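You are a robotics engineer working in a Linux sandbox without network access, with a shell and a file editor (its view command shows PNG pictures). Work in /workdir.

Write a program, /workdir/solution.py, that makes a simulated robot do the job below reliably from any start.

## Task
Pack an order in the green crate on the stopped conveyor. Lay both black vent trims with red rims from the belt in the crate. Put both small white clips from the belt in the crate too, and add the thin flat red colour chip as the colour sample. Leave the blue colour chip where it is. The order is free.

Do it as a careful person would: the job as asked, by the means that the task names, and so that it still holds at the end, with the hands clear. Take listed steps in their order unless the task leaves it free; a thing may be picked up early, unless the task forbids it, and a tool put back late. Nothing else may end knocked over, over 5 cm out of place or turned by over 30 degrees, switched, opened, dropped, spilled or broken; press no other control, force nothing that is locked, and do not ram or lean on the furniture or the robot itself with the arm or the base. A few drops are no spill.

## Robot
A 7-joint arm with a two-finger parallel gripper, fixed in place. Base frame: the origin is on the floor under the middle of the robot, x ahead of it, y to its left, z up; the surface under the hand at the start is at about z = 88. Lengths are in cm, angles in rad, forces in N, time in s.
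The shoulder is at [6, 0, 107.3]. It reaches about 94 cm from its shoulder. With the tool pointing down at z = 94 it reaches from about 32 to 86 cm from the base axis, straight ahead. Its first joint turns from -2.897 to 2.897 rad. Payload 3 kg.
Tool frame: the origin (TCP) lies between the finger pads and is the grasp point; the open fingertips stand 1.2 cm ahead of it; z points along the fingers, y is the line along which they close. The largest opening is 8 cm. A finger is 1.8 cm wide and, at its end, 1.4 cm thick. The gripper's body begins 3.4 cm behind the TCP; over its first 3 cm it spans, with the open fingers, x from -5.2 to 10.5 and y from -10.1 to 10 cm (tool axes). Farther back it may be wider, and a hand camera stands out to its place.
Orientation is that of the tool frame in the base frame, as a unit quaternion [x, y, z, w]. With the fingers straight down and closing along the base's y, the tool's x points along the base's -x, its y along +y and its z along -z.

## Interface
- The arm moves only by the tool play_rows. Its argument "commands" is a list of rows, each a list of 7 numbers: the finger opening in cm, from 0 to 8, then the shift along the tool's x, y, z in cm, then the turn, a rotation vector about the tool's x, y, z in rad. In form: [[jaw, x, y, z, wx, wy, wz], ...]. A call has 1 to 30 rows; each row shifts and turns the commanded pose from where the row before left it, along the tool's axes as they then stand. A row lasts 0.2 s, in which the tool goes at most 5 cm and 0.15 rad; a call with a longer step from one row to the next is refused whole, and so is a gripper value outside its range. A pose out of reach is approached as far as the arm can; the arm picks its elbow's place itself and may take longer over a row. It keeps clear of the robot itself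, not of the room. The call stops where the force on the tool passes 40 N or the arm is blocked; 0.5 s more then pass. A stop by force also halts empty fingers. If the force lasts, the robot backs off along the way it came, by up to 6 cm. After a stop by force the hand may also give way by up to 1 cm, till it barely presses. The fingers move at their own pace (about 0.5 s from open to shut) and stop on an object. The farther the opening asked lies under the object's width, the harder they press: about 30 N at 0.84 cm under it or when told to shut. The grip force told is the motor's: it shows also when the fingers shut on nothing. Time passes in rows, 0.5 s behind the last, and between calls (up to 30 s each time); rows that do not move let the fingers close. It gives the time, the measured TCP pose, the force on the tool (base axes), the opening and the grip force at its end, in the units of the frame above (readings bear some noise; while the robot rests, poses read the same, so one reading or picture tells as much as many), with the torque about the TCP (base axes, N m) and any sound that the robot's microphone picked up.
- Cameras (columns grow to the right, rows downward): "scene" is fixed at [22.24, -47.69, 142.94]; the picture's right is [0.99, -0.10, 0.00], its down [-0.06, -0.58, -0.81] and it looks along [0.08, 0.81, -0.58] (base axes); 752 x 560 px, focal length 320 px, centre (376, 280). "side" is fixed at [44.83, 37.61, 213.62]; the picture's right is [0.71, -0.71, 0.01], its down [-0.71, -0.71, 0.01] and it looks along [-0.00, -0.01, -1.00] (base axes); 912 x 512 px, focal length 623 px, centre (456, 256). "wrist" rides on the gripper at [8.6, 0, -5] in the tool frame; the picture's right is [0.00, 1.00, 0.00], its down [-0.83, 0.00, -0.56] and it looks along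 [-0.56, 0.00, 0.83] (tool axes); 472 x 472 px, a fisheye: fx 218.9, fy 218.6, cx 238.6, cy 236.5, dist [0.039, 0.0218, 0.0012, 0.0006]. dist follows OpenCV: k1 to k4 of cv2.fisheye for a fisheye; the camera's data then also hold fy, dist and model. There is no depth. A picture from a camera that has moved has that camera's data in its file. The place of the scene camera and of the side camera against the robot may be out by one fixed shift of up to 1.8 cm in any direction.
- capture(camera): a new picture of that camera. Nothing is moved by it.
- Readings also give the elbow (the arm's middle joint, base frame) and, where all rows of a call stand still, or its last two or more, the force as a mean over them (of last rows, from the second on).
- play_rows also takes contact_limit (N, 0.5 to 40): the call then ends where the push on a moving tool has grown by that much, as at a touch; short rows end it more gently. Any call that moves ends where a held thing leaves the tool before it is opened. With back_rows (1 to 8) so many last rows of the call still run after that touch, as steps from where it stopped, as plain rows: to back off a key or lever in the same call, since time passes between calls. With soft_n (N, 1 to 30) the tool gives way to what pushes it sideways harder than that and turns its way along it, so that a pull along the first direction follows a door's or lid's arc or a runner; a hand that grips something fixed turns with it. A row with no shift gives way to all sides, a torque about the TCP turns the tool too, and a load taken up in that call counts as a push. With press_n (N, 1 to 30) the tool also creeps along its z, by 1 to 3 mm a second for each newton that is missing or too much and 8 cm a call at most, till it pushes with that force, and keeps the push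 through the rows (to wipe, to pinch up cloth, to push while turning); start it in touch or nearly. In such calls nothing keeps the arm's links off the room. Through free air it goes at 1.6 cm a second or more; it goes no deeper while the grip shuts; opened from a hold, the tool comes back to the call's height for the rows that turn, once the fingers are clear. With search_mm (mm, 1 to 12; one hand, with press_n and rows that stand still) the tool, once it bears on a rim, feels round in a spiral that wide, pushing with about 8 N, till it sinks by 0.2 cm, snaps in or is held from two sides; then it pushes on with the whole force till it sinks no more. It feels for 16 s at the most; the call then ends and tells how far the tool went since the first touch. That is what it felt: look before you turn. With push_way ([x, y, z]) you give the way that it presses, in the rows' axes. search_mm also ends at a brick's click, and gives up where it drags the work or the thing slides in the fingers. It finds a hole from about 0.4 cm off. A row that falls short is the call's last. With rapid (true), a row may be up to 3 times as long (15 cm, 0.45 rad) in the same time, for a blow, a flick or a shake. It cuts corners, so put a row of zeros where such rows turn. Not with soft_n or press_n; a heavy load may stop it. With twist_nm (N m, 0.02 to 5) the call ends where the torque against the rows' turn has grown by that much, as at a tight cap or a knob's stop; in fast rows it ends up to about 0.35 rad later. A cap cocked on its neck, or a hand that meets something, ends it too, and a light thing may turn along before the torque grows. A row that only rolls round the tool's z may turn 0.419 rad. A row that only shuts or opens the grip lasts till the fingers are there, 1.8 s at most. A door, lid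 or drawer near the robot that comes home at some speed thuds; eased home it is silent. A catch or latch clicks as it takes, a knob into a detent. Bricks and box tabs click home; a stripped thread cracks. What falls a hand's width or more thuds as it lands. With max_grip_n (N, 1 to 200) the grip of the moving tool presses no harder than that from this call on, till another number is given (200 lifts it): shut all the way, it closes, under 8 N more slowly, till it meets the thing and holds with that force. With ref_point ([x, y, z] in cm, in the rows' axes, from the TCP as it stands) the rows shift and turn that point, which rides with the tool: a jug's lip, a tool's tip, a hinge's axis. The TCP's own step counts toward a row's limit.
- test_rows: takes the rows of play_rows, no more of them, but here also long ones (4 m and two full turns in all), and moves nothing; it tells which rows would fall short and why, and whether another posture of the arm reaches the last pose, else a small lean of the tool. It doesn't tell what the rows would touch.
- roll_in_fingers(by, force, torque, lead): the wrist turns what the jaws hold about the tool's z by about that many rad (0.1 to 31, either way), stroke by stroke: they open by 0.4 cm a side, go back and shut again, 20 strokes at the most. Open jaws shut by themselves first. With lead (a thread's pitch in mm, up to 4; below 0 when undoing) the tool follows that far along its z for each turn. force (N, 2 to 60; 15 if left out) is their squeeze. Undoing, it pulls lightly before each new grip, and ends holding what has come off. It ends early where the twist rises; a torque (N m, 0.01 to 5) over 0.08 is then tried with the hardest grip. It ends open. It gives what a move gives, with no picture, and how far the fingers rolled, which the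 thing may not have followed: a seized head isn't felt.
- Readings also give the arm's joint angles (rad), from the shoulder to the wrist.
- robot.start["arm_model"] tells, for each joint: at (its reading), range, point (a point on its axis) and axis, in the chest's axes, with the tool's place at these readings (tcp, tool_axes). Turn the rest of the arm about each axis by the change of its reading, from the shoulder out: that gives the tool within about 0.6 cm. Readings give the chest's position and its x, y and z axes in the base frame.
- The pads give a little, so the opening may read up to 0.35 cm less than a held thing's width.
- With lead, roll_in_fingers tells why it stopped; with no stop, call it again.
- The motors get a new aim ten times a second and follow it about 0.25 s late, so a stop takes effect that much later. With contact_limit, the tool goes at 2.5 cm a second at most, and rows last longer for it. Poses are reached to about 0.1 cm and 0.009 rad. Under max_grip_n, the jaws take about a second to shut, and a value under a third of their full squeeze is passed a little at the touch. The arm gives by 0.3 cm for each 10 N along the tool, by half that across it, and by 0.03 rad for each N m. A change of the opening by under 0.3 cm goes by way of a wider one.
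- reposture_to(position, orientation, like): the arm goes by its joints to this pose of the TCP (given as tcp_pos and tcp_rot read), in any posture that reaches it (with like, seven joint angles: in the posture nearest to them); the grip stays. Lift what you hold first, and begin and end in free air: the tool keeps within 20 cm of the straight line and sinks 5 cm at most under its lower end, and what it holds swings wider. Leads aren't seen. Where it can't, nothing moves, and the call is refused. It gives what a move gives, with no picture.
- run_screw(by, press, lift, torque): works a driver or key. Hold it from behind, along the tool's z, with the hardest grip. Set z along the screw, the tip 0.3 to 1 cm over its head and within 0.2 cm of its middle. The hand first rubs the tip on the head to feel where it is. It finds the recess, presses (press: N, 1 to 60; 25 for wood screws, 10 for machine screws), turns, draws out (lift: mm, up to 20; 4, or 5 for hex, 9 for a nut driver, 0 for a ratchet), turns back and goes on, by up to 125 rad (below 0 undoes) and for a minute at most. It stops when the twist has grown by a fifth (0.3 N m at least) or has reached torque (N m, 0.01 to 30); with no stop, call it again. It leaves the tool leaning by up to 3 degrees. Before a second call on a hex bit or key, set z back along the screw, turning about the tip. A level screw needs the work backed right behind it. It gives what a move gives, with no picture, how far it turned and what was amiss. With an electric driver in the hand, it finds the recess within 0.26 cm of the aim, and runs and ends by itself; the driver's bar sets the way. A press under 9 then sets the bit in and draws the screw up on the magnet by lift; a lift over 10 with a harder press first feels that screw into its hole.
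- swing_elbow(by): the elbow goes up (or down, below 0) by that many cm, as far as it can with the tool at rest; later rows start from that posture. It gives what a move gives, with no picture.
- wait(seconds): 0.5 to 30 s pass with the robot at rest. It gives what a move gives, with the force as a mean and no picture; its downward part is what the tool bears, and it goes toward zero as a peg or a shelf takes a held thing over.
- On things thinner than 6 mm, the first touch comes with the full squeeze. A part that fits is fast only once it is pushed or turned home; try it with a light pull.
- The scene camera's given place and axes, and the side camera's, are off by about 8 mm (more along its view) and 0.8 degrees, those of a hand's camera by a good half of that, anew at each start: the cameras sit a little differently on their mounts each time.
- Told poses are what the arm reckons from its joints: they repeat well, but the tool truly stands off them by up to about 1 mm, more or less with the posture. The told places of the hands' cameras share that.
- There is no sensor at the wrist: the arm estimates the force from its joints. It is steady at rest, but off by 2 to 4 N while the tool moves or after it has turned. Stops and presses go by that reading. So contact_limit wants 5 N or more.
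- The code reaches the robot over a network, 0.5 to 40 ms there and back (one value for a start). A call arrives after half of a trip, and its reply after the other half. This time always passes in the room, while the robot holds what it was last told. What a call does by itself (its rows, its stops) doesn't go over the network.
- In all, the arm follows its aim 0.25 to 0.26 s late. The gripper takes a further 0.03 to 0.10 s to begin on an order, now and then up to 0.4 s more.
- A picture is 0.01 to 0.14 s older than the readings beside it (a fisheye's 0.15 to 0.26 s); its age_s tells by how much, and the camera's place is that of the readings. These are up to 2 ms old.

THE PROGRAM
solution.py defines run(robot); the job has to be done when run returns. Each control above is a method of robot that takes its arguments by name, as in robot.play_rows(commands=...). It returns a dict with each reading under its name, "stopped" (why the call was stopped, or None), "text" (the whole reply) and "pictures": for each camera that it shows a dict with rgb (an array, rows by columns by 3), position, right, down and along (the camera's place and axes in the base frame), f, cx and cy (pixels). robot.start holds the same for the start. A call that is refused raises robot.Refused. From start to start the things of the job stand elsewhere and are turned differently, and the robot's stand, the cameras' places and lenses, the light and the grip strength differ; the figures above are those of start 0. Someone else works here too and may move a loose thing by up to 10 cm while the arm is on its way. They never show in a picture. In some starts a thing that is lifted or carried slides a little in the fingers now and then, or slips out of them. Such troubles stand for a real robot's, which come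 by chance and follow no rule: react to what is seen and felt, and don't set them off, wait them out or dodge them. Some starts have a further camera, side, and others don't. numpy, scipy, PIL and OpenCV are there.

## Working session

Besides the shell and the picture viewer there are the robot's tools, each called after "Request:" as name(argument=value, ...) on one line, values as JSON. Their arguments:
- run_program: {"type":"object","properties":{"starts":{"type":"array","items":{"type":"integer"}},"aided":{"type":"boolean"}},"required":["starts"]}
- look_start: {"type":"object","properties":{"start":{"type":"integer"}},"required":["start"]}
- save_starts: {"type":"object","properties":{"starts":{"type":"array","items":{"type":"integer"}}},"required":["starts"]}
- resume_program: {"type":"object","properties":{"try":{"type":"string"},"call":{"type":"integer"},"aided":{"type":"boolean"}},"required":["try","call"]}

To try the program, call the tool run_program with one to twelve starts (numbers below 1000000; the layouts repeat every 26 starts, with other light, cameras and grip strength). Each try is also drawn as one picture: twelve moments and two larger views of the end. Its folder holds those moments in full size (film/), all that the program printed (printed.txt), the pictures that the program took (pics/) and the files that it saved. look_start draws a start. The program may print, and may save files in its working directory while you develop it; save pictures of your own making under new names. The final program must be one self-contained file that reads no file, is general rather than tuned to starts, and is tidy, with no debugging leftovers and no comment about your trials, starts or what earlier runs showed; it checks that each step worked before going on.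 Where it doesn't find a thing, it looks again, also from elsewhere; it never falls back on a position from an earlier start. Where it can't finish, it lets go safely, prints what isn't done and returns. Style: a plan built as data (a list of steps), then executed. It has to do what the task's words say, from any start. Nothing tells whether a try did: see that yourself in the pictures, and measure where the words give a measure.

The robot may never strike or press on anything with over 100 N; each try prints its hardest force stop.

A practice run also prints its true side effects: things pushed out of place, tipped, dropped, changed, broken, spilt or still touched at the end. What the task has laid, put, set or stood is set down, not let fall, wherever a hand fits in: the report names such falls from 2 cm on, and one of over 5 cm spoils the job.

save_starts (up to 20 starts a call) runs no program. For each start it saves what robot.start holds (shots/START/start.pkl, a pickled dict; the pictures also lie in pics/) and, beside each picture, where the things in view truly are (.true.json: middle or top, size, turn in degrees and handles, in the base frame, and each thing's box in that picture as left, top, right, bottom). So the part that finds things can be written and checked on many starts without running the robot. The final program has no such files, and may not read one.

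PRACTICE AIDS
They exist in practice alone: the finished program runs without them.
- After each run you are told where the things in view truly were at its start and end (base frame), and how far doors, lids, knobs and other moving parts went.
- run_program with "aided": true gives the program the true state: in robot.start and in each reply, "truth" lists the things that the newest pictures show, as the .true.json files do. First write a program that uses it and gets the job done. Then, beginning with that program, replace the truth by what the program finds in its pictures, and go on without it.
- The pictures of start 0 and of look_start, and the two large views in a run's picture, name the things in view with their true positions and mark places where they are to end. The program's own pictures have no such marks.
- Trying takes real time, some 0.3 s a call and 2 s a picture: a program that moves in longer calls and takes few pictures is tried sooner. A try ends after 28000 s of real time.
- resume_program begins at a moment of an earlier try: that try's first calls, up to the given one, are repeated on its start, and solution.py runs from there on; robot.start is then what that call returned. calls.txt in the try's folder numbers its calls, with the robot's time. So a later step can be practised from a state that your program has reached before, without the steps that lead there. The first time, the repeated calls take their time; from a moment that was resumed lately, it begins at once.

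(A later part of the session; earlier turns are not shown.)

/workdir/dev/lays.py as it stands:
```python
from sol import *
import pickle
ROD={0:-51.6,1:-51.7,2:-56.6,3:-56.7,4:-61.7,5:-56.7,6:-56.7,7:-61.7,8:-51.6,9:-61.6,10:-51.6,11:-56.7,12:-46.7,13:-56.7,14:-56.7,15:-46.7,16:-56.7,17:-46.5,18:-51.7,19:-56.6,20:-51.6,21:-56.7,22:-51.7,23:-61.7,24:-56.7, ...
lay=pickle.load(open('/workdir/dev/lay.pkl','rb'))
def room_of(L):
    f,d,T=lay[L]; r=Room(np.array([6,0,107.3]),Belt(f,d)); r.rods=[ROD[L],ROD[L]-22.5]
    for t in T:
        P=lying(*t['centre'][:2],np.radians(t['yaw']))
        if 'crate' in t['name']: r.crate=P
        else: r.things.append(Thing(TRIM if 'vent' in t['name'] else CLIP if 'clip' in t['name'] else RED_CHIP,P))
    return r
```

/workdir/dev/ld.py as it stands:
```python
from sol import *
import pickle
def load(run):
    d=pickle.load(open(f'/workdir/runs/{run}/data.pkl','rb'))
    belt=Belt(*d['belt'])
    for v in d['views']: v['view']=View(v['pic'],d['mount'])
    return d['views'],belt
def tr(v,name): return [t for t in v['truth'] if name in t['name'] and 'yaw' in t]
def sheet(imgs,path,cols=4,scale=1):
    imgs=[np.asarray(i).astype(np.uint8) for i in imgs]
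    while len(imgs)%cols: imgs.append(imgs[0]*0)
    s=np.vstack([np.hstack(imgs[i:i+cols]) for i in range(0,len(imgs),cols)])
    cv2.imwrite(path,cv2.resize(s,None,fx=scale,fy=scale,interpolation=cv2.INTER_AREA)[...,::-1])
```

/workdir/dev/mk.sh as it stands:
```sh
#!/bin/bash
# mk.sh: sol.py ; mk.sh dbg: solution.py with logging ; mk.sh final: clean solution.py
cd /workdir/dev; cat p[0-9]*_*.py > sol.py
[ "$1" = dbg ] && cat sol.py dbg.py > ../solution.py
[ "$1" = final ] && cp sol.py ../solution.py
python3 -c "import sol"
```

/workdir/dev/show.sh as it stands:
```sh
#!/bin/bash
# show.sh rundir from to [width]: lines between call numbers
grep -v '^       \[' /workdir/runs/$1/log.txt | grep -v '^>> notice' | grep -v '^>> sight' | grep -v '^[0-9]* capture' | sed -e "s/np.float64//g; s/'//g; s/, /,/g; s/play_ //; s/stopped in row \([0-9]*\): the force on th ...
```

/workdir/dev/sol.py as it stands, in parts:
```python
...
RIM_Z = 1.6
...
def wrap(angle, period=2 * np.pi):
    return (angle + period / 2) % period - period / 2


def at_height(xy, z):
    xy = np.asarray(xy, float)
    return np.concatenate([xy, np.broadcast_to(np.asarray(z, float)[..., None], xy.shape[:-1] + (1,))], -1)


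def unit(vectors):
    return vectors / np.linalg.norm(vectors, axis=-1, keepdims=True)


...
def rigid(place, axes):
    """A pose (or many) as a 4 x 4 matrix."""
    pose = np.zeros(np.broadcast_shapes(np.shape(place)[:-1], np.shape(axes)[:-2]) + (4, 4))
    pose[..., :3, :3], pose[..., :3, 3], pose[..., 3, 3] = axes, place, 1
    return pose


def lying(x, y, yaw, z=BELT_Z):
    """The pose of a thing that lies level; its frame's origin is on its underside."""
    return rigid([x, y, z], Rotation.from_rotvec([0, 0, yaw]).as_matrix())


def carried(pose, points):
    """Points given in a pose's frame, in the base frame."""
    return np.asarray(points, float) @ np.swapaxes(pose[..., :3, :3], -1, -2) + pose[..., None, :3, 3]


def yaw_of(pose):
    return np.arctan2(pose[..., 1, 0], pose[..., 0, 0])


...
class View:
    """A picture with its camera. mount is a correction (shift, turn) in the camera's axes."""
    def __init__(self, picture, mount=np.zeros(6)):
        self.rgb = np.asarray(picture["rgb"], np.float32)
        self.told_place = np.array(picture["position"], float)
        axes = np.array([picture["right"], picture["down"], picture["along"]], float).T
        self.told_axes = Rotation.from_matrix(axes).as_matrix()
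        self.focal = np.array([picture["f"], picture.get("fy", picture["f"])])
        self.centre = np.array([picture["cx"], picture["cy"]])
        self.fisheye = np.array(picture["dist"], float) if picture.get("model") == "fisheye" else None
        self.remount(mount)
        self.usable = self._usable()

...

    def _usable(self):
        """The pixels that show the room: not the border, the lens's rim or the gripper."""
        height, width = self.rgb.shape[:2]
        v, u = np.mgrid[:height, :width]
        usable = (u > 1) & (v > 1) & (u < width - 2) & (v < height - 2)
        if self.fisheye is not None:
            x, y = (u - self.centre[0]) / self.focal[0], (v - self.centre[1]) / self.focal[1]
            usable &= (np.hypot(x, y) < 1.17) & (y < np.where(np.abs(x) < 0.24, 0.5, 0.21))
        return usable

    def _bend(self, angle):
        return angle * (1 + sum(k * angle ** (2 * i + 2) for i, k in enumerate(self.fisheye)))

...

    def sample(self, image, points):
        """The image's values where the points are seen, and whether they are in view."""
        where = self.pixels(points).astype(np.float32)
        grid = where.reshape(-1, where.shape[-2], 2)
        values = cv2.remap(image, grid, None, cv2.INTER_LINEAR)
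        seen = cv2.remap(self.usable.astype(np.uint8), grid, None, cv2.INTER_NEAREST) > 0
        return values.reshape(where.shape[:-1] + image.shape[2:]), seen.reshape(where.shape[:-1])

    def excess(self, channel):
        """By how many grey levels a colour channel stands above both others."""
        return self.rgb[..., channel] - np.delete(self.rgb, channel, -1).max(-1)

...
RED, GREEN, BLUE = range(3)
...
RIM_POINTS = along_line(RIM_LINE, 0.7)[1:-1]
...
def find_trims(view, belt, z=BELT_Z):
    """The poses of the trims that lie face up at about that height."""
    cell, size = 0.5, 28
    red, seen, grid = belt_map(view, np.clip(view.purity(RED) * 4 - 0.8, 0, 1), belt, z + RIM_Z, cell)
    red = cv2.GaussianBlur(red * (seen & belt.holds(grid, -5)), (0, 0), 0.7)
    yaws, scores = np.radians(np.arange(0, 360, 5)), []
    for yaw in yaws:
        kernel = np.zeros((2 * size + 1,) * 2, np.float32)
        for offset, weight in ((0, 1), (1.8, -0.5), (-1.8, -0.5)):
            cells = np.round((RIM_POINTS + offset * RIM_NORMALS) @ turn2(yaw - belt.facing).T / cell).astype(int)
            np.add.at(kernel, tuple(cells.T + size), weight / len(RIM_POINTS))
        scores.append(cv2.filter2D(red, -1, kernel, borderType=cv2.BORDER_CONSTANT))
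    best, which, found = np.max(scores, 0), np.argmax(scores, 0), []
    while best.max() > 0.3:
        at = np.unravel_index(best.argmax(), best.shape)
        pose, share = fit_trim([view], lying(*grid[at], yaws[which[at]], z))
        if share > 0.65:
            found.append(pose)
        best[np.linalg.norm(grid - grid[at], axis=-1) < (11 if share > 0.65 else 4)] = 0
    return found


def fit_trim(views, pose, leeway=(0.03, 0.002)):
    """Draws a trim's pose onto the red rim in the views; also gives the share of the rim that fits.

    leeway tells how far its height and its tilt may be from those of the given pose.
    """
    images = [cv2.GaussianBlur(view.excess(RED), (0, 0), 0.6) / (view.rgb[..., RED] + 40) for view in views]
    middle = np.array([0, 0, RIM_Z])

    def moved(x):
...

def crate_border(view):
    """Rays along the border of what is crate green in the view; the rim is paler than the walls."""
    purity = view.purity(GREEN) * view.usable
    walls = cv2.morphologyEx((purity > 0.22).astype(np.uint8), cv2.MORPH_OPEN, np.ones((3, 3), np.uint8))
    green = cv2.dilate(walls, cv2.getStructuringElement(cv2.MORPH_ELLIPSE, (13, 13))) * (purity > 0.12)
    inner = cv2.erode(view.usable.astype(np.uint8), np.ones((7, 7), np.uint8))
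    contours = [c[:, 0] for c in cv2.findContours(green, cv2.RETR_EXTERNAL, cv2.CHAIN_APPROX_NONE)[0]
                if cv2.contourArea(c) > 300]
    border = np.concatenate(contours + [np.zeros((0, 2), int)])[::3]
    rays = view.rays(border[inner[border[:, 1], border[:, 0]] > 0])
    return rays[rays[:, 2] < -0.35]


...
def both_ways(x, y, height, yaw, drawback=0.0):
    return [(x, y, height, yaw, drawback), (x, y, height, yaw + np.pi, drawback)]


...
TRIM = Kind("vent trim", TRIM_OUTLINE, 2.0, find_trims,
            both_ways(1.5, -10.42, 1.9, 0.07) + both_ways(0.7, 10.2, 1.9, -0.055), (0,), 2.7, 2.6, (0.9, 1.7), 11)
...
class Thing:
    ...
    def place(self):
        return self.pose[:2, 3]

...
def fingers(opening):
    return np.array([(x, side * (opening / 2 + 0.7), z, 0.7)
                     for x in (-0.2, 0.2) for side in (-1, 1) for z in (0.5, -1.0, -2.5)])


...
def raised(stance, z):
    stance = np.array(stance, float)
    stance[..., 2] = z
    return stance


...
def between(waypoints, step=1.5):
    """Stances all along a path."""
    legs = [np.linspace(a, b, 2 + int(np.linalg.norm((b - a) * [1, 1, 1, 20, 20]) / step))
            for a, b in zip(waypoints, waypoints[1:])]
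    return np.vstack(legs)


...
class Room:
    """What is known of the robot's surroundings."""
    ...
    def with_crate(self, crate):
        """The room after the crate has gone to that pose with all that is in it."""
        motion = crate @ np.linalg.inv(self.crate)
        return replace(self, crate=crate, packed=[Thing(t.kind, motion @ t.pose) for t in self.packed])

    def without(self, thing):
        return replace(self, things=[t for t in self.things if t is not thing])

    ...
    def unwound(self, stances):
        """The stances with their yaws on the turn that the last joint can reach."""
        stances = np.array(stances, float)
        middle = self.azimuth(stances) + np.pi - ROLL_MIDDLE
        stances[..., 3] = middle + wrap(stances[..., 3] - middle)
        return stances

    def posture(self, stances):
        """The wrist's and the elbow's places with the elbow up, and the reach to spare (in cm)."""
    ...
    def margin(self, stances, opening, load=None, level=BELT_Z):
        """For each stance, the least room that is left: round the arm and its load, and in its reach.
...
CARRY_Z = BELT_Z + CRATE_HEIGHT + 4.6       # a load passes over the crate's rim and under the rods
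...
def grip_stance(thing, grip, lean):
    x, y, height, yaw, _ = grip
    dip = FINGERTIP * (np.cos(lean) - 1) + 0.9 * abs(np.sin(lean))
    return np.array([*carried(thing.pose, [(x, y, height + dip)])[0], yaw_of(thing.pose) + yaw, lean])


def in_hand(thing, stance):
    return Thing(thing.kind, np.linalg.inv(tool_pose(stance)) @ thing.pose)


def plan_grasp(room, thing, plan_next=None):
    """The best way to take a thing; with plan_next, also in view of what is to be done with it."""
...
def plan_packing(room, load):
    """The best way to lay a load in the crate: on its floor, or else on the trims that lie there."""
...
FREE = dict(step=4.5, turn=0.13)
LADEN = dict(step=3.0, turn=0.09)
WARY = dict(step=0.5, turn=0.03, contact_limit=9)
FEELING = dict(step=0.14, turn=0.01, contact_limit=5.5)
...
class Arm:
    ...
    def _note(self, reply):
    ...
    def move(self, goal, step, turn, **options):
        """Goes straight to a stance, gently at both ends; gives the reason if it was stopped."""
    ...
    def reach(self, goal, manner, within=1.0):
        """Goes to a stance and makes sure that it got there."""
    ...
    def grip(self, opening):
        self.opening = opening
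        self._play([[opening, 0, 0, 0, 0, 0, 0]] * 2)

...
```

View /tmp/a.png

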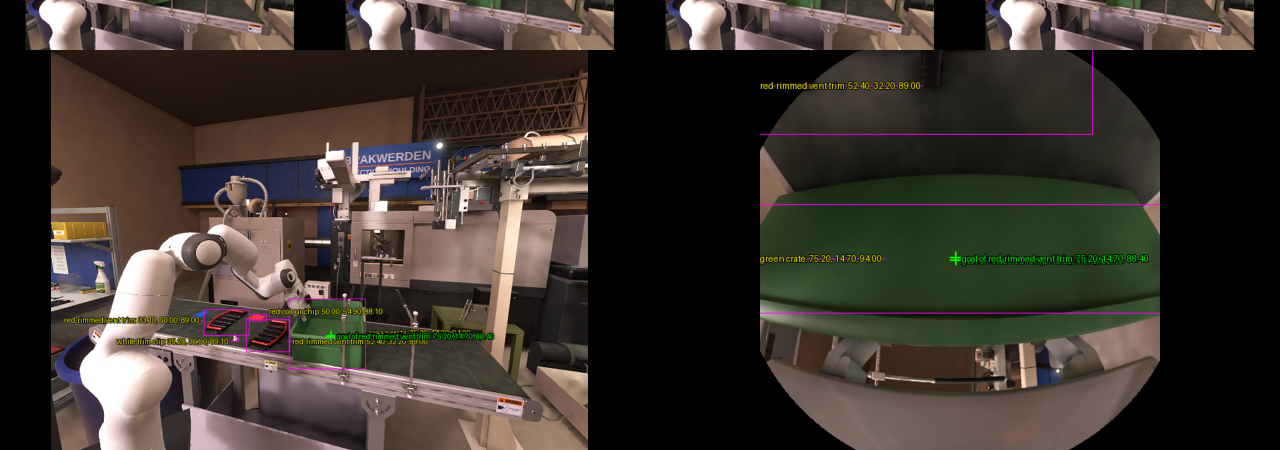

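```bash
cd /workdir/dev
cat sol.py > ../solution.py; cat >> ../solution.py <<'E'

import pickle
np.set_printoptions(precision=2, suppress=True)
def run(robot):
    arm = Arm(robot); room = Room(arm.shoulder); D = []
    def snap(tag):
        o = robot.capture(camera="wrist"); t = min([t for t in o["truth"] if "vent" in t["name"]], key=lambda t: np.linalg.norm(np.array(t["centre"][:2]) - arm.stance[:2]) if 0 else np.linalg.norm(np.array(t["centre"][:2]) - [59.4, 22.8]))
        D.append(dict(pic=o["pictures"]["wrist"], truth=t, pose=arm.pose, tag=tag)); return t
    arm.reach(np.array([55, 22, 120, np.pi + .3, 0]), FREE)
    for g in (TRIM.grips[0], TRIM.grips[3]):
        def stance(dy=0, h=1.9):
            t = snap("free"); th = Thing(TRIM, lying(*t["centre"][:2], np.radians(t["yaw"])))
            return room.unwound(grip_stance(th, (g[0], g[1] + dy, h, g[3], 0), 0))
        arm.grip(2.7)
        s = stance(); arm.reach(raised(s, 104.6), FREE); out = []
        for dy in (-0.45, 0, 0.45):
            s = stance(dy); arm.reach(raised(s, 92), LADEN); arm.reach(raised(s, 90.9), WARY, .2)
            arm.move(raised(s, 89), **FEELING); out.append(arm.stance[2]); arm.reach(raised(s, 93), LADEN)
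        print("grip", g[:2], "touch", np.array(out))
        for h in (2.0, 2.2, 2.4, 2.6):
            s = stance(0, h); arm.reach(raised(s, 92.5), LADEN); arm.reach(s, WARY, .15)
            r = robot.play_rows(commands=[[0, 0, 0, 0, 0, 0, 0]] * 2, max_grip_n=100); arm.opening = 0; arm._note(r)
            print(" h", h, "z %.2f" % arm.stance[2], "t", r["time"], r["finger_gap"], r["grasp_force"], bool(r["stopped"]), end=" ")
            s = arm.stance; arm.reach(raised(s, s[2] + 4), LADEN); t = snap("held"); print("lift", arm.gap, t["tilt"], t["centre"][2], end=" ")
            arm.reach(raised(s, 104.6), LADEN); arm.reach(raised(s, 104.6) + [-8, 0, 0, .5, 0], LADEN); arm.reach(raised(s, 104.6), LADEN)
            t = snap("held"); print("carry", arm.gap, t["tilt"], t["centre"][2])
            arm.reach(raised(s, 93), LADEN); arm.move(raised(s, s[2] - .3), **FEELING); arm.grip(2.7); arm.reach(raised(s, 104.6), LADEN)
    pickle.dump(D, open("data.pkl", "wb"))
E
```

```text
(no output)
```

Request:
run_program(starts=[124], aided=true)

```text
start 124: the program crashed; ended at 81 s after 55 calls; force stops 0; side effects: trim was dropped, not set down; red-rimmed vent trim was let fall 9 cm into its place; picture: runs/012_start124/film.png
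truly, at the start (base frame, cm): white trim clip middle [56.4, -0.4, 89.1], turned 153.0 degrees; green crate middle [53.5, -57.6, 94.0], turned -93.0 degrees; white trim clip middle [50.0, 34.6, 89.1], turned -89.0 degrees; red colour chip middle [64.1, 1.9, 88.1], turned 92.0 degrees; red-rimmed vent trim middle [59.4, 22.8, 89.0], turned -91.0 degrees; good crate top [53.5, -57.6, 88.4], turned -93.0 degrees; red-rimmed vent trim middle [49.1, -14.9, 89.0], turned -94.0 degrees
truly, at the end (base frame, cm): white trim clip middle [56.4, -0.4, 89.1], turned 153.0 degrees; green crate middle [53.5, -57.6, 94.0], turned -93.0 degrees; white trim clip middle [50.1, 34.8, 89.1], turned -89.0 degrees; red colour chip middle [64.1, 1.9, 88.1], turned 92.0 degrees; red-rimmed vent trim middle [46.5, 24.3, 89.1], turned -70.0 degrees; red-rimmed vent trim middle [49.1, -14.9, 89.0], turned -94.0 degrees; blue colour chip middle [59.0, 37.0, 88.1], turned -90.0 degrees
grip (1.5, -10.42) touch [89.82 89.81 89.81]
 h 2.0 z 90.03 t 30.6 1.29 24.0 False lift 1.29 1 92.8 carry 1.29 1 103.3
 h 2.2 z 90.27 t 53.3 1.29 23.8 False lift 1.29 3 92.4 carry 1.31 4 102.6
 h 2.4 z 90.38 t 75.3 1.29 23.9 False lift 1.31 4 92.3 Traceback (most recent call last):
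  File "<frozen runpy>", line 203, in _run_module_as_main
  File "<frozen runpy>", line 88, in _run_code
  File "solution.py", line 1318, in run
    arm.reach(raised(s, 104.6), LADEN); arm.reach(raised(s, 104.6) + [-8, 0, 0, .5, 0], LADEN); arm.reach(raised(s, 104.6), LADEN)
                                        ~~~~~~~~~^^^^^^^^^^^^^^^^^^^^^^^^^^^^^^^^^^^^^^^^^^^^^
  File "solution.py", line 942, in reach
    raise Trouble(f"the arm was stopped ({stop})")
<run_path>.Trouble: the arm was stopped (stopped in row 8: the held thing left the tool; the commanded pose is now the measured one)
```

```bash
cd /workdir/dev; cat > ex_head.py <<'E'

import pickle
np.set_printoptions(precision=2, suppress=True)
class X:
    def __init__(s, robot, near):
        s.robot=robot; s.arm = Arm(robot); s.room = Room(s.arm.shoulder); s.D = []; s.near=np.array(near,float)
    def snap(s, tag):
        o = s.robot.capture(camera="wrist"); t = min([t for t in o["truth"] if "vent" in t["name"]], key=lambda t: np.linalg.norm(np.array(t["centre"][:2]) - s.near))
        s.D.append(dict(pic=o["pictures"]["wrist"], truth=t, pose=s.arm.pose, tag=tag)); s.t=t
        pickle.dump(s.D, open("data.pkl", "wb")); return t
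    def stance(s, x, y, h, yaw, fresh=True):
        t = s.snap("free") if fresh else s.t; th = Thing(TRIM, lying(*t["centre"][:2], np.radians(t["yaw"])))
        return s.room.unwound(grip_stance(th, (x, y, h, yaw, 0), 0))
    def touch(s, st):
        a=s.arm; a.reach(raised(st, 92), LADEN); a.reach(raised(st, 91.2), WARY, .2)
        a.move(raised(st, 89), **FEELING); return a.stance[2]
    def hold(s, force, wide=2.7):
        a=s.arm
        r = s.robot.play_rows(commands=[[0, 0, 0, 0, 0, 0, 0]] * 2, max_grip_n=force); a.opening = 0; a._note(r)
        print("  z %.2f" % a.stance[2], r["finger_gap"], r["grasp_force"], r["stopped"] or "", end=" ")
        st = a.stance
        try:
            a.reach(raised(st, st[2] + 5), LADEN); t = s.snap("held"); print("lift", a.gap, t["tilt"], end=" ")
            a.reach(raised(st, st[2] + 9), LADEN); a.reach(raised(st, st[2] + 5), LADEN); a.reach(raised(st, st[2] + 5) + [-6, 0, 0, .3, 0], LADEN); a.reach(raised(st, st[2] + 5), LADEN)
            t = s.snap("held"); print("carry", a.gap, t["tilt"])
            a.reach(raised(st, 92), LADEN); a.move(raised(st, st[2] - .3), **FEELING)
        except Trouble as t: print("LOST")
        a.grip(wide); a.reach(raised(a.stance, 96), LADEN)
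E
cat sol.py ex_head.py > ../solution.py; cat >> ../solution.py <<'E'
def run(robot):
    x = X(robot, [59.4, 22.8]); arm = x.arm
    arm.reach(np.array([55, 22, 120, np.pi + .3, 0]), FREE); arm.grip(2.7)
    s = x.stance(-5.25, 0, 2, np.pi / 2); arm.reach(raised(s, 100), FREE); ys = np.arange(-1.2, 1.7, .4); zs = []
    for y in ys:
        s = x.stance(-5.25, y, 2, np.pi / 2 + .06, False); zs.append(x.touch(s)); arm.reach(raised(s, 92), LADEN)
    print("long rim", ys, np.array(zs))
    for f in (100, 15, 10):
        s = x.stance(-5.25, ys[np.argmin(zs)], 2, np.pi / 2 + .06); z = x.touch(s); arm.reach(raised(s, z + .08), LADEN, .1); x.hold(f)
    for g in (TRIM.grips[0], TRIM.grips[3]):
        print(g[:2]); arm.reach(raised(x.stance(*g[:4]), 98), FREE)
        for f in (19, 16, 13):
            s = x.stance(*g[:4]); z = x.touch(s); print(" touch %.2f" % z, end=""); x.hold(f)
E
```

```text
(no output)
```

Request:
run_program(starts=[124], aided=true)

```text
start 124: the program ran to its end; ended at 249 s after 180 calls; force stops 0; side effects: none; picture: runs/013_start124/film.png
truly, at the start (base frame, cm): white trim clip middle [56.4, -0.4, 89.1], turned 153.0 degrees; green crate middle [53.5, -57.6, 94.0], turned -93.0 degrees; white trim clip middle [50.0, 34.6, 89.1], turned -89.0 degrees; red colour chip middle [64.1, 1.9, 88.1], turned 92.0 degrees; red-rimmed vent trim middle [59.4, 22.8, 89.0], turned -91.0 degrees; good crate top [53.5, -57.6, 88.4], turned -93.0 degrees; red-rimmed vent trim middle [49.1, -14.9, 89.0], turned -94.0 degrees
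truly, at the end (base frame, cm): white trim clip middle [56.4, -0.4, 89.1], turned 153.0 degrees; green crate middle [53.5, -57.6, 94.0], turned -93.0 degrees; white trim clip middle [50.0, 34.6, 89.1], turned -89.0 degrees; red colour chip middle [64.1, 1.9, 88.1], turned 92.0 degrees; red-rimmed vent trim middle [59.1, 24.4, 89.0], turned -96.0 degrees; red-rimmed vent trim middle [49.1, -14.9, 89.0], turned -94.0 degrees; blue colour chip middle [59.0, 37.0, 88.1], turned -90.0 degrees
long rim [-1.2 -0.8 -0.4  0.   0.4  0.8  1.2  1.6] [90.88 90.88 90.84 90.85 90.4  90.46 90.58 90.69]
  z 90.37 1.29 23.6  lift 1.29 0 carry 1.29 0
  z 90.38 1.29 14.7  lift 1.29 1 carry 1.31 2
  z 90.51 1.29 9.3  lift 1.45 23 LOST
(1.5, -10.42)
 touch 89.83  z 89.83 1.29 17.0  lift 1.31 2 carry 1.31 2
 touch 89.80  z 89.86 1.29 14.4  lift 1.36 4 carry 1.36 4
 touch 89.80  z 89.82 1.31 12.1  lift 1.38 4 carry 1.38 5
(0.7, 10.2)
 touch 89.82  z 89.89 1.29 16.7  lift 1.31 2 carry 1.33 3
 touch 89.83  z 89.86 1.29 14.2  lift 1.33 3 carry 1.33 3
 touch 89.83  z 89.86 1.31 12.3  lift 1.38 4 carry 1.38 5
```

```bash
cd /workdir/dev
python3 - <<'E'
from lays import *
np.set_printoptions(precision=2,suppress=True,linewidth=200)
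r=room_of(6).with_crate(lying(51.21,-47.45,np.radians(56.5)))
t=[t for t in r.things if t.kind is TRIM and t.place[0]<36][0]
for g in TRIM.grips+both_ways(-5.25,.6,2.45,np.pi/2+.06):
    s=r.unwound(grip_stance(t,g,0)); rr=r.without(t)
    print(g[:2],s,'margin',rr.margin(between([raised(s,CARRY_Z),s]),2.7).min().round(2),'spare',r.posture(np.array([raised(s,CARRY_Z),s]))[2],'pack',round(plan_packing(rr,in_hand(t,s)).margin,2))
print(plan_grasp(r,t,plan_packing))
print([ (x.kind.name,x.place) for x in r.things])
E
```

```text
(1.5, -10.42) [ 23.66 -11.83  89.9    4.45   0.  ] margin -2.81 spare [ 1.69 -2.81] pack 1.51
(1.5, -10.42) [ 23.66 -11.83  89.9    1.31   0.  ] margin -2.81 spare [ 1.69 -2.81] pack 1.51
(0.7, 10.2) [ 43.42 -17.78  89.9    4.33   0.  ] margin -0.64 spare [9.38 7.15] pack 1.52
(0.7, 10.2) [ 43.42 -17.78  89.9    1.18   0.  ] margin -1.95 spare [3.93 3.93] pack 1.51
(-5.25, 0.6) [36.28 -9.03 90.45  6.01  0.  ] margin 2.31 spare [3.4  2.31] pack 0.28
(-5.25, 0.6) [36.28 -9.03 90.45  2.87  0.  ] margin 2.31 spare [5.27 2.31] pack 0.28
Approach(path=[array([ 43.42, -17.78, 104.6 ,   4.33,   0.  ]), array([ 43.42, -17.78,  89.9 ,   4.33,   0.  ])], margin=np.float64(-0.6443278146495084), merit=np.float64(-0.6443278146495084))
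[('red chip', array([34.8,  7.1])), ('vent trim', array([40.9, 22.8])), ('vent trim', array([ 34. , -13.8])), ('white clip', array([41.2,  2.7])), ('white clip', array([41.3, 35.1]))]
```

```bash
cd /workdir/dev; python3 - <<'E'
from ld import *
D=pickle.load(open('../runs/013_start124/data.pkl','rb')); H=[d for d in D if d['tag']=='held']; print(len(H),[d['truth']['tilt'] for d in H])
sheet([H[i]['pic']['rgb'] for i in (0,4,5,10,11,16)],'/tmp/a.png',3,0.8)
E
```

```text
17 [0, 0, 1, 2, 23, 2, 2, 4, 4, 4, 5, 2, 3, 3, 3, 4, 5]
```

View /tmp/a.png

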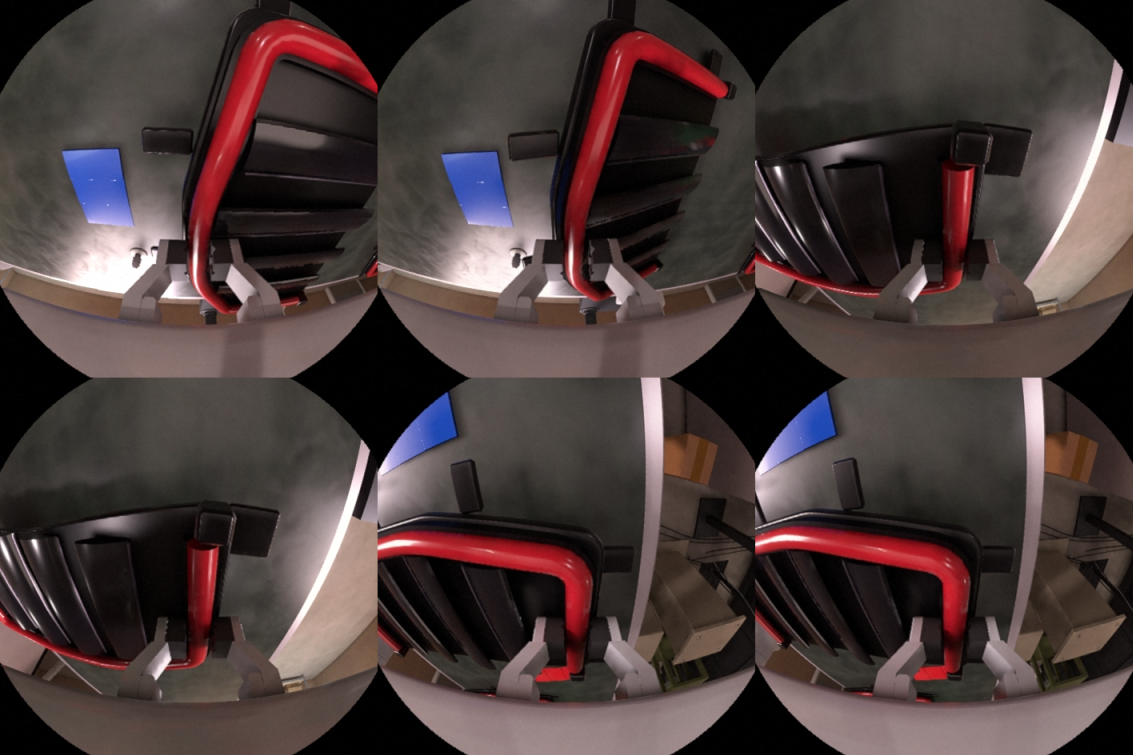

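```bash
cd /workdir/dev; cp p3_find.py p3_old.txt; python3 - <<'E'
s=open('p3_find.py').read()
a=s.index("def fit_trim("); b=s.index("def crate_border")
s=s[:a]+'''def fit_trim(view, pose, leeway=(0.03, 0.002)):
    """Draws a trim's pose onto the red rim in the view; also gives the share of the rim that fits.

    leeway tells how far its height and its tilt may be from those of the given pose.
    """
    image = cv2.GaussianBlur(view.excess(RED), (0, 0), 0.6) / (view.rgb[..., RED] + 40)
    rim, middle = at_height(RIM_POINTS, RIM_Z), np.array([0, 0, RIM_Z])

    def moved(x):
        axes = Rotation.from_rotvec(x[3:]).as_matrix()
        return pose @ rigid(x[:3] + middle - axes @ middle, axes)

    def misfit(x):
        miss = np.sum((carried(moved(x), rim[index]) - spots) * normals[index], 1)
        return np.append(miss / 0.12, x / [5, 5, leeway[0], leeway[1], leeway[1], 1])

    x = np.zeros(6)
    for reach in (2.4, 1.6, 1.4):
        across, points = np.linspace(-reach, reach, 41), carried(moved(x), rim)
        normals = unit(np.cross(np.gradient(points, axis=0), points - view.place))
        values, seen = view.sample(image, points[:, None] + across[:, None] * normals[:, None], view.lit)
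        offsets = {}
        for i, row in enumerate(values):
            band = np.flatnonzero(row > 0.45 * row.max())
            whole = row.max() > 0.2 and 0 < band[0] and band[-1] < len(row) - 1
            if whole and seen[i, band[0] - 1:band[-1] + 2].all() and 0.5 < np.ptp(across[band]) < 2.0:
                offsets[i] = across[band[[0, -1]]].mean()
        if len(offsets) < 10:
            return pose, 0.0
        index = list(offsets)
        spots = points[index] + np.array(list(offsets.values()))[:, None] * normals[index]
        x = least_squares(misfit, x, loss="soft_l1", x_scale="jac").x
    return moved(x), np.sum(np.abs(misfit(x)[:-6]) < 2.5) / len(rim)


'''+s[b:]
s=s.replace("fit_trim([view],","fit_trim(view,")
open('p3_find.py','w').write(s)
s=open('p2_view.py').read()
s=s.replace("self.usable = self._usable()","self.lit, self.usable = self._masks()")
a=s.index("    def _usable("); b=s.index("    def _bend")
s=s[:a]+'''    def _masks(self):
        """The pixels within the border and the lens's rim, and of those the ones clear of the fingers."""
        height, width = self.rgb.shape[:2]
        v, u = np.mgrid[:height, :width]
        lit = (u > 1) & (v > 1) & (u < width - 2) & (v < height - 2)
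        if self.fisheye is None:
            return lit, lit
        x, y = (u - self.centre[0]) / self.focal[0], (v - self.centre[1]) / self.focal[1]
        lit &= (np.hypot(x, y) < 1.17) & (y < 0.62)
        return lit, lit & (y < np.where(np.abs(x) < 0.24, 0.5, 0.21))

'''+s[b:]
s=s.replace("def sample(self, image, points):","def sample(self, image, points, mask=None):").replace("seen = cv2.remap(self.usable.astype(np.uint8), grid,","mask = self.usable if mask is None else mask\n        seen = cv2.remap(mask.astype(np.uint8), grid,")
open('p2_view.py','w').write(s)
E
./mk.sh; cat > t_trim2.py <<'E'
import sol,sys
from ld import *
np.set_printoptions(precision=2,suppress=True,linewidth=200)
runs=['010_start79']+['011_start%d'%s for s in (108,110,112,119,124,104)]
data=[load(r) for r in runs]
D=pickle.load(open('../runs/013_start124/data.pkl','rb')); m=pickle.load(open('../runs/011_start124/data.pkl','rb'))['mount']
for rz in map(float,sys.argv[1:]):
  sol.RIM_Z=rz; E=[]
  for V,b in data:
    for v in V:
        for t in tr(v,'vent'):
            if t['centre'][2]>89.1 or t['tilt']>1: continue
            P=lying(*t['centre'][:2],np.radians(t['yaw']))
            if np.linalg.norm(P[:2,3]-v['view'].place[:2])>22: continue
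            p,sh=fit_trim(v['view'],P)
            if sh>.5: E.append([v['p'][2]<112,*((p[:2,3]-P[:2,3])@P[:2,:2]),np.degrees(wrap(yaw_of(p)-yaw_of(P))),sh])
  E=np.array(E)
  for k in (0,1): e=E[E[:,0]==k,1:]; print(rz,'low' if k else 'high',len(e),'mean',e.mean(0),'sd',e.std(0),'max',np.abs(e).max(0),e[:,3].min())
  out=[]
  for i,d in enumerate(D):
    if d['tag']=='free': last=d['truth']
    else:
        t=d['truth']; P=lying(*t['centre'][:2],np.radians(t['yaw']),d['pose'][2,3]-(1.82 if i>8 else 2.4))
        p,sh=fit_trim(View(d['pic'],m),P,(0.5,0.1))
        out.append('%d:%.0f/%.2f/%.1f'%(t['tilt'],np.degrees(np.arccos(p[2,2])),sh,carried(p,[(0,0,1)])[0,2]-t['centre'][2]))
  print(' '.join(out))
E
python3 t_trim2.py 1.35 1.5 1.65
```

```text
1.35 high 28 mean [-0.05  0.02 -0.56  0.97] sd [0.13 0.1  0.31 0.1 ] max [0.34 0.26 1.18 1.  ] 0.5454545454545454
1.35 low 47 mean [-0.08  0.05 -0.53  0.94] sd [0.14 0.11 0.39 0.12] max [0.44 0.31 1.33 1.  ] 0.6
0:2/0.45/0.2 0:2/0.45/0.2 1:3/0.45/0.3 2:3/0.45/0.4 23:23/0.78/0.4 2:1/0.58/0.4 2:1/0.64/0.4 4:5/0.65/0.9 4:5/0.65/0.8 4:5/0.65/0.7 5:6/0.67/0.9 2:2/0.55/0.1 3:2/0.53/0.3 3:2/0.56/0.4 3:2/0.53/0.4 4:4/0.58/0.4 5:5/0.58/0.2
1.5 high 28 mean [-0.03  0.   -0.5   0.97] sd [0.14 0.11 0.31 0.1 ] max [0.35 0.31 1.03 1.  ] 0.5454545454545454
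1.5 low 47 mean [-0.08  0.05 -0.45  0.94] sd [0.13 0.12 0.45 0.13] max [0.41 0.34 1.71 1.  ] 0.5818181818181818
0:2/0.45/0.2 0:2/0.45/0.2 1:2/0.45/0.2 2:2/0.45/0.3 23:23/0.80/0.3 2:1/0.62/0.4 2:1/0.64/0.3 4:5/0.65/0.7 4:5/0.65/0.7 4:5/0.64/0.8 5:6/0.65/0.8 2:4/0.55/-0.0 3:3/0.53/0.0 3:2/0.56/0.3 3:2/0.53/0.3 4:4/0.58/0.3 5:4/0.55/0.2
1.65 high 28 mean [-0.01 -0.01 -0.42  0.97] sd [0.15 0.13 0.32 0.1 ] max [0.36 0.35 0.95 1.  ] 0.5454545454545454
1.65 low 47 mean [-0.07  0.05 -0.4   0.94] sd [0.13 0.14 0.51 0.13] max [0.42 0.38 1.96 1.  ] 0.5818181818181818
0:1/0.45/0.1 0:1/0.45/0.1 1:1/0.45/0.2 2:1/0.45/0.2 23:23/0.80/0.1 2:2/0.60/0.3 2:1/0.64/0.3 4:5/0.62/0.7 4:5/0.60/0.7 4:5/0.64/0.7 5:6/0.58/0.7 2:1/0.49/0.1 3:3/0.53/-0.1 3:2/0.56/0.1 3:2/0.53/0.1 4:3/0.58/0.1 5:4/0.55/0.1
```

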